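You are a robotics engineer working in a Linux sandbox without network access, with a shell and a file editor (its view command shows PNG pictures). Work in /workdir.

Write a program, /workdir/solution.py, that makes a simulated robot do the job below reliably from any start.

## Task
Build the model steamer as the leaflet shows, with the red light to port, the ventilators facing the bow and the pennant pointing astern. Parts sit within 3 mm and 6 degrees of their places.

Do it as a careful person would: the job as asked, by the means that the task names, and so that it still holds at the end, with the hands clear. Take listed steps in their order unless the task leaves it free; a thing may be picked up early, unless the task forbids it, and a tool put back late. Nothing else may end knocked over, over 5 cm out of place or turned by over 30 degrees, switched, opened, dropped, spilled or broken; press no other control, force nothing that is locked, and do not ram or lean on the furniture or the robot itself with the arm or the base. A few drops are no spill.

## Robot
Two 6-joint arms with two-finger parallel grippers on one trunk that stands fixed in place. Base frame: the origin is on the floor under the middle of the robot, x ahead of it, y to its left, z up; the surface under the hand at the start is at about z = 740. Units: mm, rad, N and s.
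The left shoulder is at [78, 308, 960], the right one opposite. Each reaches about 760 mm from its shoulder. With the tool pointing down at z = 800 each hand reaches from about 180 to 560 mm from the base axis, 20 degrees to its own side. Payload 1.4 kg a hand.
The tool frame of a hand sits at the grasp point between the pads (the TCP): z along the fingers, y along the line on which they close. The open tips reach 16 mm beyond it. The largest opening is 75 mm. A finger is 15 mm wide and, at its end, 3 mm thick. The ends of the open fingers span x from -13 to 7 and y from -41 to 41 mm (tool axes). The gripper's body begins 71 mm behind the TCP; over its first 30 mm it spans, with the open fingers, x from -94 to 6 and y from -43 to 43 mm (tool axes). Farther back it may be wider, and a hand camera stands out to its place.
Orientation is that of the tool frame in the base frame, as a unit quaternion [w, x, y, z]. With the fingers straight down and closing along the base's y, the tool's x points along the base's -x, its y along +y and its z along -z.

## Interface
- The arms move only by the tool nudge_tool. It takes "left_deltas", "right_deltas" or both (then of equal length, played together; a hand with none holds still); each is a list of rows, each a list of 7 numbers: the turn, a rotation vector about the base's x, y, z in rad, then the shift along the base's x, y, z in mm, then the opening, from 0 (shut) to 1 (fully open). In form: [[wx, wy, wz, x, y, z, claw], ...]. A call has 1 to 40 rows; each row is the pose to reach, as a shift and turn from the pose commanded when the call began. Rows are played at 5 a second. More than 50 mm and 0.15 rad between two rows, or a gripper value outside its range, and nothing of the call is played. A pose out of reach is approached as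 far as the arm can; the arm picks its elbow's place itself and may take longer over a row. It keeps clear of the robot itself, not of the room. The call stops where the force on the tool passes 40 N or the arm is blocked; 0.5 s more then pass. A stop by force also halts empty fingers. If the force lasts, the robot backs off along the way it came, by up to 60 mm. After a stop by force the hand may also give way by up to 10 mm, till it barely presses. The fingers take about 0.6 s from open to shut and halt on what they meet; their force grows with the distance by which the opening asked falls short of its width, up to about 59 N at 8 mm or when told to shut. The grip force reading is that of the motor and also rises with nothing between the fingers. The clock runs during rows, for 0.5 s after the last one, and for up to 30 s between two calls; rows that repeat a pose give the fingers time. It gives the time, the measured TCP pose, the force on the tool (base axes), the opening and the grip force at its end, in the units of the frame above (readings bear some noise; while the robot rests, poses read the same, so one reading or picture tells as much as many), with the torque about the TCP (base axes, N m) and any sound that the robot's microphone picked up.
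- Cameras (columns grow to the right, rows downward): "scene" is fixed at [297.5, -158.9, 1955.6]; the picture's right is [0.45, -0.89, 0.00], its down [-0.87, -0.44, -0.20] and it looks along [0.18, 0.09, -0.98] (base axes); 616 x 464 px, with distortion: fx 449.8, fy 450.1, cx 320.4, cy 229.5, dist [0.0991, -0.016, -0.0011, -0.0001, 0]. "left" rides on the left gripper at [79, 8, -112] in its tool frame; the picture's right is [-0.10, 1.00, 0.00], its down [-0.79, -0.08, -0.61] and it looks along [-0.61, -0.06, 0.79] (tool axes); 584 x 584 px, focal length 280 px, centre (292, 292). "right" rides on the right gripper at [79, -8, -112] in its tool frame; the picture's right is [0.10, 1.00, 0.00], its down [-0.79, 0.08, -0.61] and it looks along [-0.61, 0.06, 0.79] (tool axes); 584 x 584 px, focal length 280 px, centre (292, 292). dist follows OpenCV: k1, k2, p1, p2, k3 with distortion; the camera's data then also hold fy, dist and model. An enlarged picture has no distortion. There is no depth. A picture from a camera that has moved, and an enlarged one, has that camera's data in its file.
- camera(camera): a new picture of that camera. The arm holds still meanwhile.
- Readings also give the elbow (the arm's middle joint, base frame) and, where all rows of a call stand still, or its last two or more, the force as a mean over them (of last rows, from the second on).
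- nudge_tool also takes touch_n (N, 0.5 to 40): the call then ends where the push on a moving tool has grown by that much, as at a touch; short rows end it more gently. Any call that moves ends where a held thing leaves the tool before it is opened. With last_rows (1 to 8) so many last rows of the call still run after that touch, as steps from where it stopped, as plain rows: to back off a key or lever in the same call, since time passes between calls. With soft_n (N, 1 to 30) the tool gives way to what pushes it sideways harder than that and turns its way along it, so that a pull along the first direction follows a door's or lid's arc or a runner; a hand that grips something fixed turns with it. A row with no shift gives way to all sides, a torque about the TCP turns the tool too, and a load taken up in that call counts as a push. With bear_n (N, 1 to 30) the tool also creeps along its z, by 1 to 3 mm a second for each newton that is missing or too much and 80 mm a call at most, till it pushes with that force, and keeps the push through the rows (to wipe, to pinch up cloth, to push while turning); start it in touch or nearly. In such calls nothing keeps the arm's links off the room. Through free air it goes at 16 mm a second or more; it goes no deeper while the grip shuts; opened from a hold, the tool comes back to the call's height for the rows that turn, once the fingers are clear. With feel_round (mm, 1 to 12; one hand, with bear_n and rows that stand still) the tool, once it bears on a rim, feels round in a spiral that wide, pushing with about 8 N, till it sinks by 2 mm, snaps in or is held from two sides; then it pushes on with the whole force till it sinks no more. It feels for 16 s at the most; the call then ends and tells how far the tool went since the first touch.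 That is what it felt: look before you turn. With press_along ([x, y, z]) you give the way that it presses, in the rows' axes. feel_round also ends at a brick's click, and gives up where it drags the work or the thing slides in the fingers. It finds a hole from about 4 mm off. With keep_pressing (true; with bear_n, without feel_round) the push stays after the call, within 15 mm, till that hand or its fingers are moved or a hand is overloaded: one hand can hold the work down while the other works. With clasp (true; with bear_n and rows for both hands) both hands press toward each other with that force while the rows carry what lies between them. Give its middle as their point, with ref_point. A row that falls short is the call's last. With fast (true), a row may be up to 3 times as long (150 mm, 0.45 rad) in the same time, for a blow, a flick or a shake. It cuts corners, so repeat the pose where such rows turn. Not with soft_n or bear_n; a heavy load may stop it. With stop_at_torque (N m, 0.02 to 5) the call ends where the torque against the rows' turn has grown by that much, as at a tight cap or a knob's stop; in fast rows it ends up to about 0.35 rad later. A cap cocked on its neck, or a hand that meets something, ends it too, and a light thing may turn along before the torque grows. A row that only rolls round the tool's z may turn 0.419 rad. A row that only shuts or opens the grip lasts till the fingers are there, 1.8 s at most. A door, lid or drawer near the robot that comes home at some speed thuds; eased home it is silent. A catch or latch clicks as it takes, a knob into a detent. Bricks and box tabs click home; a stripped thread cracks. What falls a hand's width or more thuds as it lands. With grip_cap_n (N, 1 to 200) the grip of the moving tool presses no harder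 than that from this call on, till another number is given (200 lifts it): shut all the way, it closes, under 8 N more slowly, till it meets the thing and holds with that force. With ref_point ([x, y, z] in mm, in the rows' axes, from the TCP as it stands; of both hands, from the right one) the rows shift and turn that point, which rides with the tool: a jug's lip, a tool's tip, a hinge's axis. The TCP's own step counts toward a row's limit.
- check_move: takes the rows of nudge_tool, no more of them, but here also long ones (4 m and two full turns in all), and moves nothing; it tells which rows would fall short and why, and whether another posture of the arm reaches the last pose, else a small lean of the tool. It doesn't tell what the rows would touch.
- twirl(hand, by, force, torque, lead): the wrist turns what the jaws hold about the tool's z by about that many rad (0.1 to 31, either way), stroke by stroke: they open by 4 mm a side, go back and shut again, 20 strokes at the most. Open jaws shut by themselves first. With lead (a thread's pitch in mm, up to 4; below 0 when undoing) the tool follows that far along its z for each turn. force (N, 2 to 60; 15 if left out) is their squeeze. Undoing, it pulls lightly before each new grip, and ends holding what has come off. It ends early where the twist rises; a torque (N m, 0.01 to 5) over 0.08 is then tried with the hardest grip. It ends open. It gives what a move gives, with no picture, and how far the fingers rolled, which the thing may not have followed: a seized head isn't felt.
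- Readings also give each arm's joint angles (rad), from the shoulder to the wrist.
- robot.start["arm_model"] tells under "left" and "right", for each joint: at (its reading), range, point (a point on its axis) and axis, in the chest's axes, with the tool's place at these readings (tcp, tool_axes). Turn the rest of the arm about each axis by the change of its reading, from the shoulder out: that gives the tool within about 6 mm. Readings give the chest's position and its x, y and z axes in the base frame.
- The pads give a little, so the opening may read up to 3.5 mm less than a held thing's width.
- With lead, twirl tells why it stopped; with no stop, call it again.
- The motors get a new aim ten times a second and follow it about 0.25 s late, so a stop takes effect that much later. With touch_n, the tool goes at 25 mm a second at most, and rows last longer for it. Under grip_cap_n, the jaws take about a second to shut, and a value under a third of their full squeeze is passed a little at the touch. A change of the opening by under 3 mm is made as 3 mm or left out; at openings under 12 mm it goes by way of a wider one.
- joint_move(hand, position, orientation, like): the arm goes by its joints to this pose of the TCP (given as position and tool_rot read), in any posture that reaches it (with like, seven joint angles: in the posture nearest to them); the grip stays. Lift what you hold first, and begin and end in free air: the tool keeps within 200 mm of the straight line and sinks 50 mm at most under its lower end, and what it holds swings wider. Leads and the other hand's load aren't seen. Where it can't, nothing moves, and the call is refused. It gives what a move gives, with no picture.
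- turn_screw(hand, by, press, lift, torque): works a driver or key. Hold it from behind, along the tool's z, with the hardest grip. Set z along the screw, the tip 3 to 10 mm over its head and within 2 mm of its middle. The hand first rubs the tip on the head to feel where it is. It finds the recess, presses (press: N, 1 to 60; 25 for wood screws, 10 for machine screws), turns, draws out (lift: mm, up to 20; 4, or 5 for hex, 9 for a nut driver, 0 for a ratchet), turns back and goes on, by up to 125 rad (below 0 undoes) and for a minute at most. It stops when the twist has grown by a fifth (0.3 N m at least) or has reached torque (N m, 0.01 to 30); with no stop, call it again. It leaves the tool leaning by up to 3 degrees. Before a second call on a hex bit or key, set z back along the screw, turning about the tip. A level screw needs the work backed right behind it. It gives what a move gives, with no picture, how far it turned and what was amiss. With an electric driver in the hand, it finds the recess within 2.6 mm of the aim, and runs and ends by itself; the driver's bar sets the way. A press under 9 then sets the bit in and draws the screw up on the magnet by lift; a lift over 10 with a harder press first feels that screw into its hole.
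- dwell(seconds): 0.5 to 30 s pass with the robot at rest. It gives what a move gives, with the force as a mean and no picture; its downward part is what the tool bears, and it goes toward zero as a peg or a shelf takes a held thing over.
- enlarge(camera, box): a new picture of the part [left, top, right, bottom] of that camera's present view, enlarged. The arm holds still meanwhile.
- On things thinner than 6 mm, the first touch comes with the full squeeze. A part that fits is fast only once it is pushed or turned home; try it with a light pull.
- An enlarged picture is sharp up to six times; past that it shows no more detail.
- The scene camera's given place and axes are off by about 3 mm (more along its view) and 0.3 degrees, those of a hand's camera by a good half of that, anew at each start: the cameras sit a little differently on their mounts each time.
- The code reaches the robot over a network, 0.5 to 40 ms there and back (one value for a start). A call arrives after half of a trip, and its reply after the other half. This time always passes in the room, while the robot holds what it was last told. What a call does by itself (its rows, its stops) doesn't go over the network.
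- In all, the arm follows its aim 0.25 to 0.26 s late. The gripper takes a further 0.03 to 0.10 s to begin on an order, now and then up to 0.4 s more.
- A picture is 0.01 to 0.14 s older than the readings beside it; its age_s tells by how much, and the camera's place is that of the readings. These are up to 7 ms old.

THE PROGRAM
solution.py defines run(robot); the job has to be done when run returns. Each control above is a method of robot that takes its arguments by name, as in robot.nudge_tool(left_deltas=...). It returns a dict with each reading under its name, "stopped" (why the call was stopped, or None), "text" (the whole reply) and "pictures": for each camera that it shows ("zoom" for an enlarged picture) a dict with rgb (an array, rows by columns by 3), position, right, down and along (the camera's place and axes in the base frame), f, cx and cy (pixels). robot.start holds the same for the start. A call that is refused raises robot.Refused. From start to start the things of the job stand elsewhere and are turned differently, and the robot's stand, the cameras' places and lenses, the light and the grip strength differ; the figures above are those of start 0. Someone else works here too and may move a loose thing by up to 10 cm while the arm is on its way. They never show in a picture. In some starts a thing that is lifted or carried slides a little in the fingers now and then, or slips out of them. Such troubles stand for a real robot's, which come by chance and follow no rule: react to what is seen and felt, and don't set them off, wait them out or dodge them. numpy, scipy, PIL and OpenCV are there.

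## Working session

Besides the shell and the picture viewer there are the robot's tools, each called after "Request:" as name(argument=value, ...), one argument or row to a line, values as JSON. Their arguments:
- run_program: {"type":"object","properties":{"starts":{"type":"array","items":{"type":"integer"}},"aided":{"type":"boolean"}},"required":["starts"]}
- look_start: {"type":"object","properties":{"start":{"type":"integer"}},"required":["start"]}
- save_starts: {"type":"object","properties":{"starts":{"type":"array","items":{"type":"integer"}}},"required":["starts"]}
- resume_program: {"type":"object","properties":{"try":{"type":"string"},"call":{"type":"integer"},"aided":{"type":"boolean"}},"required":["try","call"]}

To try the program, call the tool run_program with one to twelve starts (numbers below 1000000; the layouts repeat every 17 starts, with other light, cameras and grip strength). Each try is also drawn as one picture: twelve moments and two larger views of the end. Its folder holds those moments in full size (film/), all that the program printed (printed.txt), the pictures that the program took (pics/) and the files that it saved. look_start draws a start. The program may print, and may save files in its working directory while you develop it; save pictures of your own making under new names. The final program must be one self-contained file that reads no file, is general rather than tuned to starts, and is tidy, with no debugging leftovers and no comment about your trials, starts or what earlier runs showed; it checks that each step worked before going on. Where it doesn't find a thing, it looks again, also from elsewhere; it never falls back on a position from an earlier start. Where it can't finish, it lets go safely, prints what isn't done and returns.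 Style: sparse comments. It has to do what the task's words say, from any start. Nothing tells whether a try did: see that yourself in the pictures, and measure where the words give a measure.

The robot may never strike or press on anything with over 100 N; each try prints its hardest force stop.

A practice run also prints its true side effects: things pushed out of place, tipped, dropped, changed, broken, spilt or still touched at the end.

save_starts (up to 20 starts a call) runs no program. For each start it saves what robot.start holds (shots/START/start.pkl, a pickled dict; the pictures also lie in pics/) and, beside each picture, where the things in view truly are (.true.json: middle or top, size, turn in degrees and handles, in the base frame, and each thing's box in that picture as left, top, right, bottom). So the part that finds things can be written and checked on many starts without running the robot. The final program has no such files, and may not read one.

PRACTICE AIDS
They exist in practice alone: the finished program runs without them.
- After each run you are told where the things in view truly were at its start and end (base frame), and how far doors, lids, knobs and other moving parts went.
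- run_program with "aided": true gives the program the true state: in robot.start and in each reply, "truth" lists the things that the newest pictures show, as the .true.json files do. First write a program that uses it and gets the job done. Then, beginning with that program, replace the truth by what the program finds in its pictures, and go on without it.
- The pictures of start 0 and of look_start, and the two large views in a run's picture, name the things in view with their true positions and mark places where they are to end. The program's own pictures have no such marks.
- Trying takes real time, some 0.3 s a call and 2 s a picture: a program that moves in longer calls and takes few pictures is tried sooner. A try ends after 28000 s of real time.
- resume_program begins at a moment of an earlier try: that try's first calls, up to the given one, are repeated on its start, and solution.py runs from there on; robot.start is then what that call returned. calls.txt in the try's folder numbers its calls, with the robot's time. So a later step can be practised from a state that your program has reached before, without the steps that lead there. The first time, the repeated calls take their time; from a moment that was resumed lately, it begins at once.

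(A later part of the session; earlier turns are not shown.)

```bash
cd /workdir && cat src/f_hand.py src/g_site.py src/h_find.py
```

```text
# ---------------------------------------------------------------- the hand, free space and grasps


class Hand:
    """The gripper's shape in tool axes."""

    def __init__(self):
        rings = [[(x, y, z) for x in (front, back) for y in (0, thick)] for z, front, back, thick in
                 ((16, 6.2, -5.3, 2.8), (1.6, 7.2, -18, 4.7), (-13.4, 8.2, -27.3, 6.7), (-40, 11, -44, 14.4))]
        blade = [np.array(a + b) for a, b in zip(rings, rings[1:])]
        root = [(x, y, z) for x, z, thick in ((11, -57, 24), (-60, -57, 24), (-60, -31, 16)) for y in (0, thick)]
        solids = [*blade[:2], np.array(rings[2] + root), box(-92, -58, 0, 24, -60, -41)]
        self.fingers, self.blades = ([Shape([(s * (1, side, 1), 'dark') for s in some], step) for side in (1, -1)]
                                     for some, step in ((solids, 1.2), (blade, 0.5)))
        for shape in self.blades:
            shape.length[(np.abs(shape.along[:, 2]) < 0.05) & (shape.edge[:, 2] < 15)] = 0
        palm = [(box(-94, 6, -43, 43, -101, -57), 'dark'), (rod(31, -200, -101, -44, 0, 12), 'dark')]
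        self.palm = Shape(palm, 2.5)
        self.body = Shape([*palm, (box(70, 102, -24, 24, -138, -106), 'dark'), (box(-14, 72, -12, 12, -132, -116), 'dark')], 2.5)
        finger = np.vstack([self.fingers[0].points, self.fingers[0].edge, self.fingers[0].skin])
        low = finger[:, 2] > -8
        self.tip = thinned(finger[low], 3.0)
        self.finger = np.vstack([self.tip, thinned(finger[~low], 8.0)])
        self.rest = thinned(np.vstack([self.body.points, self.body.edge, self.body.skin]), 14.0)

    def points(self, width):
        finger = self.finger + (0, width / 2, 0)
        return np.vstack([finger, finger * (1, -1, 1), self.rest])

    def corners(self, width):
        finger = self.fingers[0].points + (0, width / 2, 0)
        return np.vstack([finger, finger * (1, -1, 1), self.body.points])

    def bodies(self, T, width, margin=0.0):
        fingers = [(f, T @ pose((0, s * width / 2, 0)), margin) for f, s in zip(self.fingers, (1, -1))]
        return [*fingers, (self.palm, T, margin)]

    @staticmethod
    def pad_depth(x, z):
        """How far inside the outline of a finger a point lies."""
        return np.minimum(np.minimum(7.2 - x - 0.07 * z, 16 - z),
                          np.minimum(0.75 * (x + 5.3) - 0.66 * (z - 16), 0.85 * (x + 18) - 0.53 * (z - 1.6)))


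class Room:
    """The heights of all that stands on the table, also swollen by several margins."""

    CELL, CORNER, SIZE = 1.5, np.array([60.0, -800.0]), (720, 1066)
    SWELL = (1, 2, 3, 5, 8, 13)

    def __init__(self, bodies):
        heights = np.full(self.SIZE, MAT_TOP - MAT_THICK, np.float32)
        for shape, T in bodies:
            for points, planes in zip(shape.solids, shape.planes):
                self.add(heights, apply(T, points), planes @ inv(T))
        self.heights, self.levels = heights, []
        for more in np.diff((0, *self.SWELL)):
            y, x = np.mgrid[-more:more + 1, -more:more + 1]
            heights = cv2.dilate(heights, (np.hypot(x, y) < more + 0.5).astype(np.uint8))
            self.levels.append(heights.ravel())

    def add(self, heights, points, planes):
        low = np.clip((points[:, :2].min(0) - self.CORNER) / self.CELL - 1, 0, self.SIZE).astype(int)
        high = np.clip((points[:, :2].max(0) - self.CORNER) / self.CELL + 2, 0, self.SIZE).astype(int)
        x, y = (self.CORNER[k] + self.CELL * np.arange(low[k], high[k]) for k in (0, 1))
        top, bottom = np.full((len(x), len(y)), points[:, 2].max()), -np.inf
        for a, b, c, d in planes:
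            z = (0.4 * math.hypot(a, b) - d - a * x[:, None] - b * y) / (c if abs(c) > 1e-4 else 1e-4)
            top, bottom = (np.minimum(top, z), bottom) if c > -1e-4 else (top, np.maximum(bottom, z))
        patch = heights[low[0]:high[0], low[1]:high[1]]
        patch[:] = np.maximum(patch, np.where(top >= bottom, top, 0))

    def cells(self, P):
        i = np.clip((P[..., 0] - self.CORNER[0]) / self.CELL + 0.5, 0, self.SIZE[0] - 1).astype(np.int32)
        j = np.clip((P[..., 1] - self.CORNER[1]) / self.CELL + 0.5, 0, self.SIZE[1] - 1).astype(np.int32)
        return i * self.SIZE[1] + j

    def hit(self, eye, ray, above):
        """Where a ray first comes within a height of what stands below it."""
        P = eye + np.outer(np.arange(40, 900, 1.5), unit(ray))
        below = P[:, 2] < self.heights.ravel()[self.cells(P)] + above
        return P[below.argmax() if below.any() else -1]

    def clearance(self, Ts, points, steep=1.0):
        """The free margin around points carried at each pose, up to 19.5 mm; room beneath counts steep times."""
        out = np.empty(len(Ts))
        points = points.astype(np.float32)
        for first in range(0, len(Ts), 200):
            T = Ts[first:first + 200].astype(np.float32)
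            P = points @ T[:, :3, :3].transpose(0, 2, 1) + T[:, None, :3, 3]
            cells = self.cells(P)
            out[first:first + 200] = np.max([np.minimum(n * self.CELL, steep * (P[..., 2] - level[cells]).min(1))
                                             for n, level in zip(self.SWELL, self.levels)], 0)
        return out


class Grasps:
    """All the sound ways to pinch a kind of part: tool pose in the part's axes, width and a cost for flimsiness."""

    SEATS = np.array([(0.5, 0, 12), (0, 0, 8.5), (-1.5, 0, 4), (-4, 0, -2)])

    def __init__(self, kind, hand):
        shape = kind.shape
        surface = np.vstack([shape.edge, shape.skin])
        surface = thinned(surface, max(0.8, shape.radius / 45))
        found = []
        for turn, lean, pitch in itertools.product(kind.pinch_turns, kind.leans, range(-104, 105, 8)):
            R = rz(turn * DEG) @ rx(lean * DEG) @ ry(math.pi - pitch * DEG)
            turned = surface @ R
            sound = []
            for anchor, seat in itertools.product(kind.pinch_at, self.SEATS):
                origin = anchor @ R - seat
                grasp = self.judge(turned - origin, kind.mass_centre @ R - origin, hand)
                if grasp and grasp[1] < kind.widest:
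                    middle, width, cost = grasp
                    sound.append((pose(R @ (origin + (0, middle, 0)), R), width, cost + abs(lean) / 20))
            likings = [(0, 0, 0), 0.15 * UP, UP, -0.3 * R[:, 2]] if sound else []
            found += [sound[i] for i in {np.argmin([cost - T[:3, 3] @ liking for T, _, cost in sound]) for liking in likings}]
        self.T, self.width, self.cost = (np.array(column) for column in zip(*found))

    @staticmethod
    def judge(P, mass_centre, hand):
        depth = hand.pad_depth(P[:, 0], P[:, 2])
        inner, near = P[depth > 1.0], P[depth > -2.5]
        if len(inner) < 10:
            return None
        low, high = inner[:, 1].min(), inner[:, 1].max()
        middle, width = (low + high) / 2, high - low
        if near[:, 1].min() < low - 1.2 or near[:, 1].max() > high + 1.2:
            return None
        behind = P[P[:, 2] < -36] - (0, middle, 0)
        if len(behind) and hand.body.distance(behind[::3], 6.0).min() < 6:
            return None
        one, other = inner[inner[:, 1] < low + 0.5][:, ::2], inner[inner[:, 1] > high - 0.5][:, ::2]
        apart = np.maximum(np.maximum(one.min(0) - other.max(0), other.min(0) - one.max(0)), 0)
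        skew = norm(apart) / width
        if skew > 0.3:
            return None
        patch = norm(one.std(0)) + norm(other.std(0))
        contact = (one.mean(0) + other.mean(0)) / 2
        overhang = norm(contact - mass_centre[::2])
        margin = hand.pad_depth(*contact)
        return middle, width, 6 * skew + (3 + overhang / 8) / (1 + patch) + 2 * max(0, 1 - margin / 5) + max(0, width - 60) / 6


# ---------------------------------------------------------------- what stands on the table, and moving among it


class Trouble(Exception):
    """A step went wrong; the job looks again and goes on from what it sees."""


class Part:
    def __init__(self, name, kind, T):
        self.name, self.kind, self.shape, self.T = name, kind, kind.shape, T
        self.step = None

    def middle(self):
        return apply(self.T, self.shape.centre)


class Site:
    """The ship, the parts and the two arms."""

    def __init__(self, robot):
        self.robot, self.hand, self.kinds = robot, Hand(), make_kinds()
        self.slipway, self.belly, self.easel = Shape(slipway(), 1.2), Shape(belly(), 8), Shape(easel(), 20)
        self.unknown = Shape([(box(-600, 600, -300, 300, 0, 85), 'dark'), (box(200, 380, -270, -210, 0, 160), 'dark')], 50)
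        self.ship_parts = Shape(trim(), 8)
        self.arms = [Arm(robot, hand, self.hand) for hand in ('left', 'right')]
        self.ship, self.parts, self.surveyed = None, [], False
        self.grasps = {name: Grasps(kind, self.hand) for name, kind in self.kinds.items()}

    def carrier(self, step):
        """The shape and the pose of what a step's part sits on."""
        name = LEAFLET[step][1]
        return next(((p.shape, p.T) for p in self.parts if p.name == name), (self.slipway, self.ship))

    def seat(self, step):
        _, _, offset, turn, _ = LEAFLET[step]
        return self.carrier(step)[1] @ pose(offset, rz(turn * DEG))

    def fixtures(self):
        return [(self.slipway, self.ship), *[(p.shape, p.T) for p in self.parts if p.step is not None]]

    def lying(self, but=None):
        held = [arm.held for arm in self.arms]
        return [p for p in self.parts if p is not but and p not in held]

    def room(self, but=None, surveyed=False):
        if self.ship is None:
            return Room([])
        fast = [self.slipway, self.easel] + [self.unknown] * (not (self.surveyed or surveyed))
        return Room([*[(shape, self.ship) for shape in fast], *[(p.shape, p.T) for p in self.lying(but)]])

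    def blockers(self, arm, but=(), fixtures=True):
        """All that may hide something from a camera."""
        bodies = [(p.shape, p.T, 0.5) for p in self.lying() if p not in but and (fixtures or p.step is None)]
        bodies += [(self.belly, self.ship, 0.0)] + [(self.slipway, self.ship, -0.3)] * fixtures
        if arm and arm.held and arm.held not in but:
            bodies.append((arm.held.shape, arm.pose() @ arm.grip, 1.0))
        return bodies

    def carried(self, arm, width):
        points = self.hand.points(width)
        if arm.held:
            points = np.vstack([points, apply(arm.grip, thinned(arm.held.shape.edge, 6.0))])
        return points

    def travel(self, arm, goal, room, opening=None):
        """Moves an arm to joint angles by the shortest of several ways that keeps clear of everything."""
        if not arm.in_step:
            arm.jump(np.clip(arm.q, LOWEST, HIGHEST))
        points = self.carried(arm, arm.width if opening is None else max(opening, arm.width))
        start, best = arm.q, None
        raises = np.array([(0, 0), (7, 0), (14, 0), (24, 0), (36, 0), (24, 20), (40, 25), (55, 25)]) * DEG
        ups = [np.array([0, -back, fold, 0, 0, 0]) for back, fold in raises]
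        ways = [[start, *np.clip([start + a, goal + b], LOWEST, HIGHEST), goal] for a in ups for b in ups]
        ends = room.clearance(np.array([arm.pose(start), arm.pose(goal)]), points)
        for way in sorted(ways, key=lambda way: norm(np.diff(way, axis=0), axis=1).sum()):
            Ts = np.array([arm.pose(q) for q in [start, *arm.rows(way, 12.0)]])
            gone = np.r_[0, np.cumsum(norm(np.diff(Ts[:, :3, 3], axis=0), axis=1))]
            wanted = np.minimum(19, np.minimum(ends[0] - 1.6 + 0.2 * gone, ends[1] - 1.6 + 0.2 * (gone[-1] - gone)))
            lack = (wanted - room.clearance(Ts, points)).max()
            if best is None or lack < best[0] - 0.5:
                best = lack, way
            if lack <= 0:
                break
        if best[0] > 10:
            raise Trouble('no free way')
        if not arm.follow(best[1][1:], opening=opening):
            raise Trouble('the move was stopped')

    def park(self, arm, room=None):
        q = unchain(inv(arm.foot) @ tool((180, 560 * arm.side, 1040), 62 * DEG * arm.side, 15 * DEG))
        if np.abs(arm.q - q).max() > 5 * DEG:
            self.travel(arm, q, room or self.room())

    def viewpoint(self, arm, target, distance, room, tilt=15, turn=0):
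        """Joint angles that show the target from about that far, with the tool tilted and turned about so."""
        radial = math.atan2(*(target - arm.foot[:3, 3])[1::-1])
        sight = unit(np.array([-0.2, 0, 1]))
        options = np.array(list(itertools.product((0.7, 0.85, 1, 1.2, 1.4), range(-30, 61, 10), range(-80, 81, 20))))
        Ts = np.array([tool(target, radial + b * DEG, a * DEG) @ pose(-arm.mount[:3, 3] - sight * distance * k)
                       for k, a, b in options])
        qs = arm.solve(Ts)
        cost = 6 * np.abs(options[:, 0] - 1) + np.abs(options[:, 1] - tilt) / 15 + np.abs(options[:, 2] - turn) / 30
        good = np.flatnonzero((leeway(qs) > 3) & (np.hypot(*(Ts[:, :2, 3] - arm.foot[:2, 3]).T) > 150) & (Ts[:, 0, 3] > 190))
        good = good[room.clearance(Ts[good], self.carried(arm, OPEN)) > 19]
        if not len(good):
            raise Trouble('no place to look from')
        return qs[good[cost[good].argmin()]]


# ---------------------------------------------------------------- finding the ship and the parts


def level(T, z):
    return pose((*T[:2, 3], z), rz(yaw_of(T)))


def find_ship(site, pics):
    """The ship's pose from the green board in pictures of the scene camera, and that camera's true pose."""
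    x, y = np.mgrid[100:1100:3.0, -800:800:3.0]
    green = np.zeros(x.shape, np.uint8)
    for pic in pics:
        uv = pic.project(np.dstack([x, y, np.full_like(x, MAT_TOP)]))[0]
        r, g, b = (pic.sample(uv) * pic.inside(uv)[..., None]).transpose(2, 0, 1)
        green |= cv2.morphologyEx(((g > 1.17 * r + 2) & (g > 1.03 * b)).astype(np.uint8), cv2.MORPH_OPEN, np.ones((4, 4)))
    size = (round((MAT[1] - MAT[0]) / 3), round((MAT[3] - MAT[2]) / 3))
    guesses = []
    for angle in range(0, 180, 2):
        turn = cv2.getRotationMatrix2D((x.shape[1] / 2, x.shape[0] / 2), angle, 1) + [[0, 0, 50], [0, 0, 150]]
        turned = cv2.warpAffine(green.astype(np.float32), turn, (x.shape[1] + 100, x.shape[0] + 300))
        score = sum(cv2.boxFilter(turned, -1, (size[0] + k, size[1] + k), normalize=False) for k in (-6, -3, 0))
        _, most, _, at = cv2.minMaxLoc(score)
        column, row = cv2.invertAffineTransform(turn) @ (*at, 1)
        guesses.append((most, pose((100 + 3 * row, -800 + 3 * column, MAT_TOP), rz((90 - angle) * DEG))))
    middle = max(guesses, key=lambda guess: guess[0])[1]
    fits = []
    for turn, shift in itertools.product((0, math.pi), (0, -15, 15)):
        T = middle @ pose(R=rz(turn)) @ pose((shift, -(MAT[2] + MAT[3]) / 2, 0))
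        fit = align(pics, [(site.slipway, T)], T[:3, 3], spread((0.3, 0.3, 3), (15, 15, 5)), [(site.belly, T, 0.0)])
        fits.append((fit.support, fit.move @ T))
    support, seen = max(fits, key=lambda fit: fit[0])
    ship = level(seen, MAT_TOP)
    return ship, ship @ inv(seen) @ pics[0].T, support


def view_centre(site, pic):
    """The point of the ship or the table that the middle of a picture shows."""
    ray, eye = unit(pic.rays(pic.size * (0.5, 0.35))), pic.T[:3, 3]
    return eye + ray * np.clip((eye[2] - MAT_TOP - 40) / max(-ray[2], 0.1), 100, 500)


def sight(site, arm, pics, bodies, pivot, own, blockers, reaches=(8, 5, 3, 2, 2), start=None):
    """Fits bodies, themselves doubtful by own, to an arm's pictures."""
    return align(pics, bodies, pivot, np.linalg.inv(arm.doubt(pivot) + own), blockers, reaches, start)


def accept(arm, pics, fit, pivot, own):
    """Shares out a fitted motion between the arm's belief and the bodies; gives the bodies' share."""
    doubt, before = arm.doubt(pivot), arm.camera()
    share = doubt @ np.linalg.solve(doubt + own, motion(fit.move, pivot))
    arm.learn(inv(twist(share, pivot)) @ before, pivot, np.linalg.solve(np.eye(6) + fit.info @ own, fit.info))
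    for pic in pics:
        arm.mount_picture(pic)
    return arm.camera() @ inv(before) @ fit.move


def vague(turn, shift, R=np.eye(3)):
    return np.linalg.inv(spread(turn, shift, R))


def orient(site, arm, pics):
    """Tells the arm where it is from the ship in its pictures, the widest first."""
    pivot, own = view_centre(site, pics[0]), vague(0.05, 0.15)
    bodies, blockers = site.fixtures(), site.blockers(arm, fixtures=False)
    unsure = math.sqrt(np.trace(arm.doubt(pivot)[:3, :3])) / DEG
    starts = [None]
    if unsure > 1.2:
        wrist = apply(arm.pose(), -WRIST_TO_TCP)
        starts += [motion(twist(np.r_[w, 0, 0, 0], wrist), pivot) for w in best_turns(pics[0], bodies, wrist, blockers, min(12, 2.5 * unsure))]
    fits = [sight(site, arm, pics[:1], bodies, pivot, own, blockers, (12, 8, 5, 3, 2), start) for start in starts]
    fit = max(fits, key=lambda fit: fit.support * fit.count ** 0.25)
    if len(pics) > 1:
        fit = sight(site, arm, pics, bodies, pivot, own, blockers, (4, 3, 2), motion(fit.move, pivot))
    if fit.support > 0.25 and fit.count > 30:
        accept(arm, pics, fit, pivot, own)
    return fit


def find_fingers(site, arm, pics):
    """Tells the arm how its camera sits, from the open fingers in its pictures."""
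    T = arm.pose()
    bodies = [(blade, T @ pose((-0.9, side * (arm.width / 2 + 0.2), -0.6))) for blade, side in zip(site.hand.blades, (1, -1))]
    prior = np.linalg.inv(arm.doubt(T[:3, 3], False))
    for pic in pics:
        pic.hand = []
    fit = align(pics[:1], bodies, T[:3, 3], prior, reaches=(9, 7, 5, 3))
    fit = align(pics, bodies, T[:3, 3], prior, reaches=(4, 3, 2), start=motion(fit.move, T[:3, 3]))
    if fit.support > 0.3:
        info = np.linalg.solve(np.eye(6) + fit.info @ vague(0.4, 0.3), fit.info)
        arm.learn(inv(fit.move) @ pics[0].T, T[:3, 3], info, False)
    for pic in pics:
        arm.mount_picture(pic)
    return fit
```

```bash
cd /workdir && cat src/j_plan.py src/k_act.py src/zdev.py x2.py
```

```text
# ---------------------------------------------------------------- choosing the hand, the grasp and where to change grasp

BACK = 45.0
HOVER = 22.0


class Station:
    """A pose in which a part can stay, how far it slides into it, and the cost of each arm and grasp there."""

    def __init__(self, T, lead=0.0, toll=0.0, step=None):
        self.T, self.lead, self.toll, self.step = T, lead, toll, step
        self.exact, self.cost, self.turn, self.free = False, None, None, None


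class Move:
    def __init__(self, part, arm, grasps, index, start, goal, cost):
        self.part, self.arm, self.goal, self.cost = part, arm, goal, cost
        self.grasp, self.width = grasps.T[index[1]], grasps.width[index[1]]
        self.start_turn, self.goal_turn = (part.kind.same[s.turn[index]] for s in (start, goal))
        self.start_opening, self.goal_opening = (min(OPEN, self.width + np.clip(s.free[index] + 1.5, 5, 18))
                                                 for s in (start, goal))
        self.lead = start.lead


def reach_cost(arm, Ts, rise):
    """How awkward these tool poses are, with the ways to them along the fingers and from above."""
    q = arm.solve(Ts)
    spare = leeway(q)
    ok = spare > 1.5
    near = Ts[ok]
    for others in (near @ pose((0, 0, -BACK)), pose((0, 0, rise)) @ near):
        spare[ok] = np.minimum(spare[ok], leeway(arm.solve(others)) + 1)
    camera = Ts[..., 2, :3] @ arm.mount[:3, 3]
    cramped = np.hypot(Ts[..., 0, 3] - arm.foot[0, 3], Ts[..., 1, 3] - arm.foot[1, 3]) < 170
    cost = (np.maximum(0, 10 - spare) / 5) ** 2 + (np.maximum(0, 80 - camera) / 60) ** 2 + (1 + Ts[..., 2, 2])
    return np.where((spare > 1.5) & ~cramped, cost, np.inf)


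def rate(site, part, station, room=None):
    """Fills in a station's costs; without the room, only the level under the part counts as an obstacle."""
    grasps = site.grasps[part.name]
    Ts = (station.T @ part.kind.same)[:, None] @ grasps.T
    costs = np.array([reach_cost(arm, Ts, station.lead + HOVER) for arm in site.arms])
    free, widths = np.zeros(Ts.shape[:2]), np.ceil(grasps.width / 2) * 2
    floor = MAT_TOP - MAT_THICK if room else apply(station.T, part.kind.rim)[:, 2].min()
    for width in np.unique(widths):
        wanted = np.isfinite(costs.min(0)) & (widths == width)
        some = Ts[wanted]
        clear = 3 * ((some[:, 2, :3] @ site.hand.corners(width + 3).T).min(1, initial=1e3) + some[:, 2, 3] - floor)
        for back in (0, 15, BACK) if room else ():
            i = np.flatnonzero(clear > 1)
            clear[i] = np.minimum(clear[i], 0.1 * back + room.clearance(some[i] @ pose((0, 0, -back)), site.hand.points(width + 3), 3))
        free[wanted] = clear
    costs += np.where(free > 1, (np.maximum(0, 11 - free) / 3.5) ** 2, np.inf)
    station.cost, station.turn, station.exact = costs.min(1), costs.argmin(1), room is not None
    station.free = free[station.turn, np.arange(len(widths))]


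def stopovers(site, part, room, seat):
    """Places where a part can be set down and taken again."""
    kind, found = part.kind, []
    turns = [pose(R=rz(a * DEG)) for a in range(0, 360, 30)]
    own = turns[:max(1, 12 // len(kind.same))]
    if part.name in RACK_HOLES:
        holes = [(site.ship @ pose(RACK_HOLES[name]), 20, name) for name in RACK_HOLES]
        holes += [(site.seat(k), row[4], row[0]) for k, row in enumerate(LEAFLET) if row[0] in RACK_HOLES]
        for T, lead, name in holes:
            empty = room.heights.ravel()[room.cells(T[:3, 3])] < T[2, 3] + lead + 5
            if empty and (name != 'flagstaff' or part.name == name):
                found += [Station(T @ turn, lead, 0 if name == part.name else 1) for turn in own]
        lying = [rest for rest in kind.rests if abs(rest[2, 2]) < 0.3 and abs(rest[2, 0]) < 0.3 + kind.round]
        poses, toll = [turn @ rest for rest in lying[:1 if kind.round else 2] for turn in turns], 4
    else:
        poses, toll = own, 0
    cell = 50
    x, y = np.indices(room.SIZE) * room.CELL + room.CORNER[:, None, None]
    X, Y, _ = apply(inv(site.ship), np.dstack([x, y, 0 * x])).transpose(2, 0, 1)
    on_table = (X > TABLE[0]) & (X < TABLE[1]) & (Y > TABLE[2]) & (Y < TABLE[3])
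    size = norm((apply(poses[0], kind.rim) - apply(poses[0], kind.shape.centre))[:, :2], axis=1).max()
    spots = []
    for z in (MAT_TOP, MAT_TOP - MAT_THICK):
        flat = (np.abs(room.heights - z) < 0.5) & on_table
        spare = cv2.distanceTransform(flat.astype(np.uint8), cv2.DIST_L2, 5) * room.CELL - size
        spare[(Y > 0) | (np.abs(X) > 480)] = 0
        spots += [(min(spare[i, j], 50), x[i, j], y[i, j], z) for i, j in np.argwhere(spare[::6, ::6] > 8) * 6]
    chosen = []
    for spare, *place in sorted(spots, reverse=True):
        if all(math.dist(place, other) > cell for other in chosen):
            chosen.append(place)
            found += [Station(pose(place - apply(T, kind.shape.centre) * (1, 1, 0)) @ T, 0, toll + ((50 - spare) / 35) ** 2)
                      for T in poses]
    return found


def lead_of(site, part):
    """How far a part has to rise to come free."""
    if part.name in RACK_HOLES and tilt_of(part.T) < 0.5:
        return 22.0
    return 3.0


def plan(site, part, step, patience=0.0):
    """The first move on the cheapest way of a part to its seat."""
    room, grasps = site.room(but=part), site.grasps[part.name]
    start, seat = Station(part.T, lead_of(site, part)), Station(site.seat(step), LEAFLET[step][4], step=step)
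    for station in (start, seat):
        rate(site, part, station, room)
    stations, toll = [seat], 5 + patience
    if (start.cost + grasps.cost + seat.cost).min() > start.cost.min() + seat.cost.min() + 2 * grasps.cost.min() + toll:
        stations += stopovers(site, part, room, seat)
        for station in stations[1:]:
            rate(site, part, station)
    for _ in range(40):
        costs = np.array([station.cost for station in stations])
        tolls = np.array([toll + station.toll for station in stations])
        value = np.r_[0, np.full(len(stations) - 1, np.inf)]
        for _ in range(4):
            onward = costs + value[:, None, None] + grasps.cost
            value[1:] = (costs + onward.min(0)).min((1, 2))[1:] + tolls[1:]
        chain, here = [], start
        while here is not seat and len(chain) < 5:
            total = here.cost + onward
            k, *index = np.unravel_index(total.argmin(), total.shape)
            chain.append((stations[k], tuple(index), total.min()))
            here = stations[k]
        rough = [station for station, _, _ in chain if not station.exact]
        if not rough or np.isinf(chain[0][2]):
            break
        for station in rough:
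            rate(site, part, station, room)
    goal, index, total = chain[0]
    if np.isinf(total) or not goal.exact:
        return None
    move = Move(part, site.arms[index[0]], grasps, index, start, goal, total)
    move.chain = chain
    return move


# ---------------------------------------------------------------- taking and setting a part


def look(site, arm, point, radius=55.0):
    pics = [arm.shoot(), arm.zoom(point, radius)]
    orient(site, arm, pics)
    return pics


def at_rest(kind, T, ground):
    """The nearest pose in which the part lies flat on the ground, if there is one."""
    ups = np.vstack([kind.same[:, :3, :3] @ rest[2, :3] for rest in kind.rests]) @ T[:3, :3].T
    up = ups[ups[:, 2].argmax()]
    if up[2] < math.cos(10 * DEG):
        return None
    flat = laid(kind, (rotmat(np.cross(up, UP)) @ T[:3, :3])[None], apply(T, kind.shape.centre)[:2], ground)[0]
    return flat if abs(flat[2, 3] - T[2, 3]) < 6 else None


def refit(site, arm, pics, part):
    """Finds a loose part afresh near where it was; tells whether it is there."""
    site.parts.remove(part)
    try:
        ground, view = site.room(), View(site, pics[1])
        view.cover([(p.shape, p.T) for p in site.lying()])
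        middle, eye = part.middle(), view.pic.T[:3, 3]
        starts = [part.T, *guesses(site, [view], part.kind, middle, middle - eye, ground)]
        finds = [Find(site, [view], part.name, T) for T in starts]
        finds[0].score *= 1.05
        best = max(finds, key=lambda find: (find.sure, find.score))
        print('   refit', part.name, [(round(f.colour, 2), round(f.support, 2), round(f.score)) for f in finds if f.score > -1e9][:4])
        if not best.sure:
            return False
        T = min(best.T @ part.kind.same, key=lambda T: norm(T[:3, :3] - part.T[:3, :3]))
        tries = [(T, vague(4, 2), 0.0), (at_rest(part.kind, T, ground), vague((0.2, 0.2, 6), (3, 3, 0.2)), 0.06)]
        middle, blockers = apply(T, part.shape.centre), site.blockers(arm)
        fits = [(sight(site, arm, pics, [(part.shape, T)], middle, own, blockers, (6, 4, 3, 2)), T, own, bonus)
                for T, own, bonus in tries if T is not None]
        fit, T, own, _ = max(fits, key=lambda option: option[0].support + option[3])
        part.T = accept(arm, pics, fit, middle, own) @ T
        return True
    finally:
        site.parts.append(part)


def find_held(site, arm, pics):
    """Measures how the held part sits in the fingers; tells how well the pictures bear it out."""
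    part, hand = arm.held, arm.pose()
    T, pivot = hand @ arm.grip, apply(hand, (0, 0, 8))
    prior = spread((2, 6, 2), (2.5, 0.4, 2.5), hand[:3, :3])
    fit = align(pics, [(part.shape, T)], pivot, prior, site.blockers(None), (8, 6, 4, 3, 2))
    arm.grip = inv(hand) @ fit.move @ T
    x = motion(inv(hand) @ fit.move @ hand, np.array([0, 0, 8.0]))
    print('   held', round(fit.support, 2), fit.count, x[:3] / DEG, x[3:])
    return fit.support


def tolerance(turn, shift, R=np.eye(3)):
    """Scales an error so that these degrees and mm along the axes R count as one."""
    return np.kron(np.eye(2), R.T) / np.r_[np.broadcast_to(turn, 3) * DEG, np.broadcast_to(shift, 3)][:, None]


def pick(site, move):
    arm, part = move.arm, move.part
    planned = part.T @ move.start_turn @ move.grasp
    site.travel(arm, arm.solve(planned @ pose((0, 0, -BACK))), site.room(), move.start_opening)
    pics = look(site, arm, part.middle(), max(45, 1.1 * part.shape.radius))
    if not refit(site, arm, pics, part):
        raise Trouble('the part is not where it was')
    T = part.T @ move.start_turn @ move.grasp
    change = gap(planned, T)
    print('   change', change[:3] / DEG, change[3:]); truth(site, part)
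    if norm(change[:3]) > 9 * DEG or norm(change[3:]) > 6:
        return False
    R = T[:3, :3]
    for back, within in ((24, tolerance(2, (2, 1.5, 5), R)), (0, tolerance(2, (1.2, 1.8, 1.2), R))):
        arm.glide(T @ pose((0, 0, -back)))
        n = site.robot.n
        ok = arm.trim(np.eye(4), T @ pose((0, 0, -back)), within, 5)
        e = gap(T @ pose((0, 0, -back)), arm.pose())
        print('   trim', ok, site.robot.n - n, e[:3] / DEG, R.T @ e[3:])
    arm.play([arm.aim], 0)
    print('   width', arm.width, move.width)
    part.T = part.T @ move.start_turn
    arm.held, arm.grip = part, inv(arm.pose()) @ part.T
    arm.grip[1, 3] = inv(move.grasp)[1, 3]
    arm.glide(shifted(arm.pose(), UP * (move.lead + HOVER)))
    find_held(site, arm, [arm.shoot(), arm.zoom(apply(arm.pose() @ arm.grip, part.shape.centre), max(35, part.shape.radius))])
    part.T = arm.pose() @ arm.grip; truth(site, part)
    return True


def aim_at(site, arm, move, goal):
    """Looks at the held part and at what is to carry it; gives the part's goal as now seen."""
    part = arm.held
    pics = look(site, arm, (goal[:3, 3] + apply(arm.pose(), arm.grip[:3, 3])) / 2 + 10 * UP, max(50, part.shape.radius + 15))
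    find_held(site, arm, pics)
    if move.goal.step is None:
        return goal
    shape, T = site.carrier(move.goal.step)
    own = vague(0.2, 0.4)
    others = [b for b in site.blockers(arm) if b[0] is not shape]
    fit = sight(site, arm, pics[1:], [(shape, T)], goal[:3, 3], own, others, (4, 3, 2))
    share = accept(arm, pics, fit, goal[:3, 3], own)
    print('   carrier', round(fit.support, 2), fit.count, gap(goal, share @ goal)[3:])
    return share @ goal


def press(arm, T, force, rows=10, shake=1.3):
    """Leans on the tool towards the pose T while shaking the joints free of their friction."""
    q = arm.solve(T)
    lean = arm.jacobian(apply(T, arm.grip[:3, 3]), q)[5] * -force / STIFFNESS
    start = arm.q
    path = [start + (q + lean - start) * min(1, (k + 1) / (0.6 * rows)) + shake * FRICTION * (-1) ** k * (1, (-1) ** (k // 2), 1, 1, (-1) ** (k // 2), 1) for k in range(rows)]
    return arm.play(arm.rows([arm.aim, *path, q + lean], 47.0))


def place(site, move):
    arm, part, lead = move.arm, move.part, move.goal.lead
    planned = move.goal.T @ move.goal_turn

    def height():
        e = gap(goal, arm.pose() @ arm.grip)
        return e[5], e

    site.travel(arm, arm.solve(shifted(planned, UP * (lead + HOVER)) @ inv(arm.grip)), site.room())
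    goal = aim_at(site, arm, move, planned)
    arm.glide(shifted(goal, UP * (lead + 6)) @ inv(arm.grip))
    spin = 20 if part.kind.round else 2 if not part.kind.pegs_apart else 45 / part.kind.pegs_apart
    if lead:
        goal = aim_at(site, arm, move, planned)
        J = arm.jacobian(apply(arm.pose(), arm.grip[:3, 3]))[3:, 1]
        n = site.robot.n
        slope = J / J[2]
        within = tolerance((1.5, 1.5, spin), (0.55, 0.55, 2.0))
        within[3:5, 5] = -slope[:2] / 0.55
        ok = arm.trim(arm.grip, shifted(goal, UP * (lead - 1) + slope * 5), within, 10)
        h, e = height()
        print('   trim', ok, site.robot.n - n, e[:3] / DEG, e[3:] - slope * (h - lead + 1) * (1, 1, 0))
        mark('hover', hand=arm.hand); arm.zoom(goal[:3, 3] + 12 * UP, max(35, part.shape.radius))
        arm.follow([arm.q + np.array([0, 1, 0, 0, 0, 0]) * (lead - 4 - h) / J[2]], 1.2)
        h, e = height()
        print('   sunk', e[:3] / DEG, e[3:], 'lead', lead)
        if lead > 12 and h < lead - 2:
            arm.glide(shifted(goal, UP * 3) @ inv(arm.grip), 4.0)
            h, e = height()
            print('   glided', e[:3] / DEG, e[3:])
        for force in (1, 3, 6, 12):
            press(arm, goal @ inv(arm.grip), force)
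            h, e = height()
            print('   pressed', force, e[:3] / DEG, e[3:])
            if h < 0.8:
                break
        arm.play(arm.rows([arm.aim, arm.q], 20.0))
    else:
        arm.trim(arm.grip, shifted(goal, UP * 4), tolerance((1.5, 1.5, 5), 2.5), 3)
        h, e = height()
        J = arm.jacobian(apply(arm.pose(), arm.grip[:3, 3]))[3:, 1]
        arm.follow([arm.q + np.array([0, 1, 0, 0, 0, 0]) * (-1.5 - h) / J[2]], 1.5)
        arm.play([arm.q])
        print('   set', height()[1][3:])
    part.T = arm.pose() @ arm.grip
    arm.play([arm.aim], move.goal_opening)
    arm.held = None
    arm.glide(arm.pose() @ pose((0, 0, -BACK)))
    pics = look(site, arm, part.middle(), max(45, 1.1 * part.shape.radius))
    fit = sight(site, arm, pics, [(part.shape, goal)], goal[:3, 3], vague(2, 1.5), site.blockers(arm, [part]))
    e = gap(goal, fit.move @ goal)
    print('   after', round(fit.support, 2), fit.count, e[:3] / DEG, e[3:])
    part.T = goal; truth(site, part)
    part.step = move.goal.step
    return fit.support, e
import pickle, time, traceback
np.set_printoptions(suppress=True, precision=2, linewidth=200)
LOG = []
say = print
_NOTES = open('notes.txt', 'w')
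def print(*a):
    say(*a, file=_NOTES, flush=True)
class Logged:
    def __init__(s, robot):
        s._r = robot; s.start = robot.start; s.truth = {}; s.t = 0; s.n = 0; s.npic = 0
        s.see(robot.start)
    def see(s, r):
        if 'truth' in r: s.truth = r['truth']
        s.t = r.get('t', s.t)
    def __getattr__(s, name):
        def call(**kw):
            r = getattr(s._r, name)(**kw)
            s.see(r); s.n += 1
            if r.get('pictures'): s.npic += 1
            LOG.append(dict(call=name, kw=kw, n=s.n, pics=list(r.get('pictures') or {}), r={k: v for k, v in r.items() if k not in ('pictures', 'text')}))
            if r.get('stopped'): print('   STOP', s.n, name, r['stopped'])
            return r
        return call
def mark(tag, **kw):
    LOG.append(dict(call='mark', tag=tag, pics=[], **kw))
def dev_run(robot, main):
    robot = Logged(robot); t0 = time.process_time()
    try:
        main(robot)
    except Exception:
        say(traceback.format_exc()[-700:]); print(traceback.format_exc())
    say('calls', robot.n, 'pics', robot.npic, 't', robot.t, 'cpu', round(time.process_time() - t0))
    pickle.dump(LOG, open('log.pkl', 'wb'))
NAMES={'long saloon':'saloon','brass binnacle':'binnacle','red side light':'red light','green side light':'green light','cowl ventilator':'ventilator','lookout barrel':'lamp'}
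def truth(site, part):
    ts=[t for t in (site.robot.truth or []) if NAMES.get(t['name'],t['name'])==part.name]
    if not ts or not hasattr(site,'fix'): return
    t=min(ts,key=lambda t:norm(apply(site.fix,t['centre'])-part.middle()))
    print('      truth-belief',apply(site.fix,t['centre'])-part.middle(),'ship',apply(inv(site.true),t['centre']),'yaw',t['yaw'],'/',round(yaw_of(part.T)/DEG),'tilt',t['tilt'],'/',round(tilt_of(part.T)/DEG))
def quick_start(robot):
    """ship and arms from pictures, parts from the truth"""
    site=Site(robot)
    fm=[t for t in robot.start['truth'] if t['name']=='foremast'][0]['centre']
    site.true=site.ship=pose((fm[0]+240,fm[1]+230,750),rz(-math.pi/2));site.fix=np.eye(4)
    things=list(robot.start['truth'])
    def more():
        for t in robot.truth:
            if not any(o['name']==t['name'] and math.dist(o['centre'],t['centre'])<8 for o in things): things.append(t)
    for arm in site.arms: site.park(arm,Room([]))
    room=site.room()
    for arm in site.arms:
        s=arm.side
        for k,(X,Y,Z,d,tilt,turn) in enumerate(((-120,-150,0,400,5,0),(-380,-50,0,380,10,0),(-60,0,85,300,45,25*s))):
            site.travel(arm,site.viewpoint(arm,apply(site.ship,(X*s,Y,Z)),d,room,tilt,turn),room,opening=75)
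            pics=[arm.shoot()];more();pics.append(arm.enlarge(np.array([292,200.]),146));more()
            if k==0: find_fingers(site,arm,pics)
            orient(site,arm,pics)
        site.park(arm,room)
    for t in things:
        name=NAMES.get(t['name'],t['name'])
        if name in site.kinds:
            k=site.kinds[name];R=rz(t['yaw']*DEG)
            site.parts.append(Part(name,k,pose(np.array(t['centre'])-R@k.shape.centre,R)))
    for n,h in RACK_HOLES.items():
        site.parts=[p for p in site.parts if p.name!=n]+[Part(n,site.kinds[n],site.ship@pose(h))]
    site.surveyed=True
    return site
def describe(site,m):
    G=m.grasp;a=m.arm
    T0=m.part.T@m.start_turn@G;T1=m.goal.T@m.goal_turn@G
    return f"{m.part.name} {a.hand[0]} w{m.width:.0f} tilt {180-tilt_of(T0)/DEG:.0f}>{180-tilt_of(T1)/DEG:.0f} lean {math.asin(T1[2,1])/DEG:.0f} at {G[:3,3].round()} lee {leeway(a.solve(T0)):.0f}/{leeway(a.solve(T1)):.0f} open +{m.start_opening-m.width:.0f}/+{m.goal_opening-m.width:.0f} c{m.cost:.1f}"+('' if m.goal.step is not None else f' ->{apply(inv(site.ship),m.goal.T[:3,3]).round()}t{tilt_of(m.goal.T)/DEG:.0f}')
def main(robot):
    site=quick_start(robot)
    for step,row in enumerate(LEAFLET):
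        for n in range(5):
            ms=[m for m in (plan(site,p,step) for p in list(site.parts) if p.name==row[0] and p.step is None) if m]
            if not ms:
                print('NO PLAN',row[0])
                if step<2: return
                break
            m=min(ms,key=lambda m:m.cost);print('STEP',step,'call',robot.n,describe(site,m));mark('move',step=step)
            for arm in site.arms:
                if arm is not m.arm: site.park(arm)
            try:
                if not pick(site,m): continue
                sup,e=place(site,m)
            except Trouble as t:
                print('TROUBLE',t)
                if m.arm.held or step<2: return
                break
            if m.goal.step is not None:
                if step<2 and (sup<.4 or abs(e[5])>2): return
                break
def run(robot): dev_run(robot,main)
```

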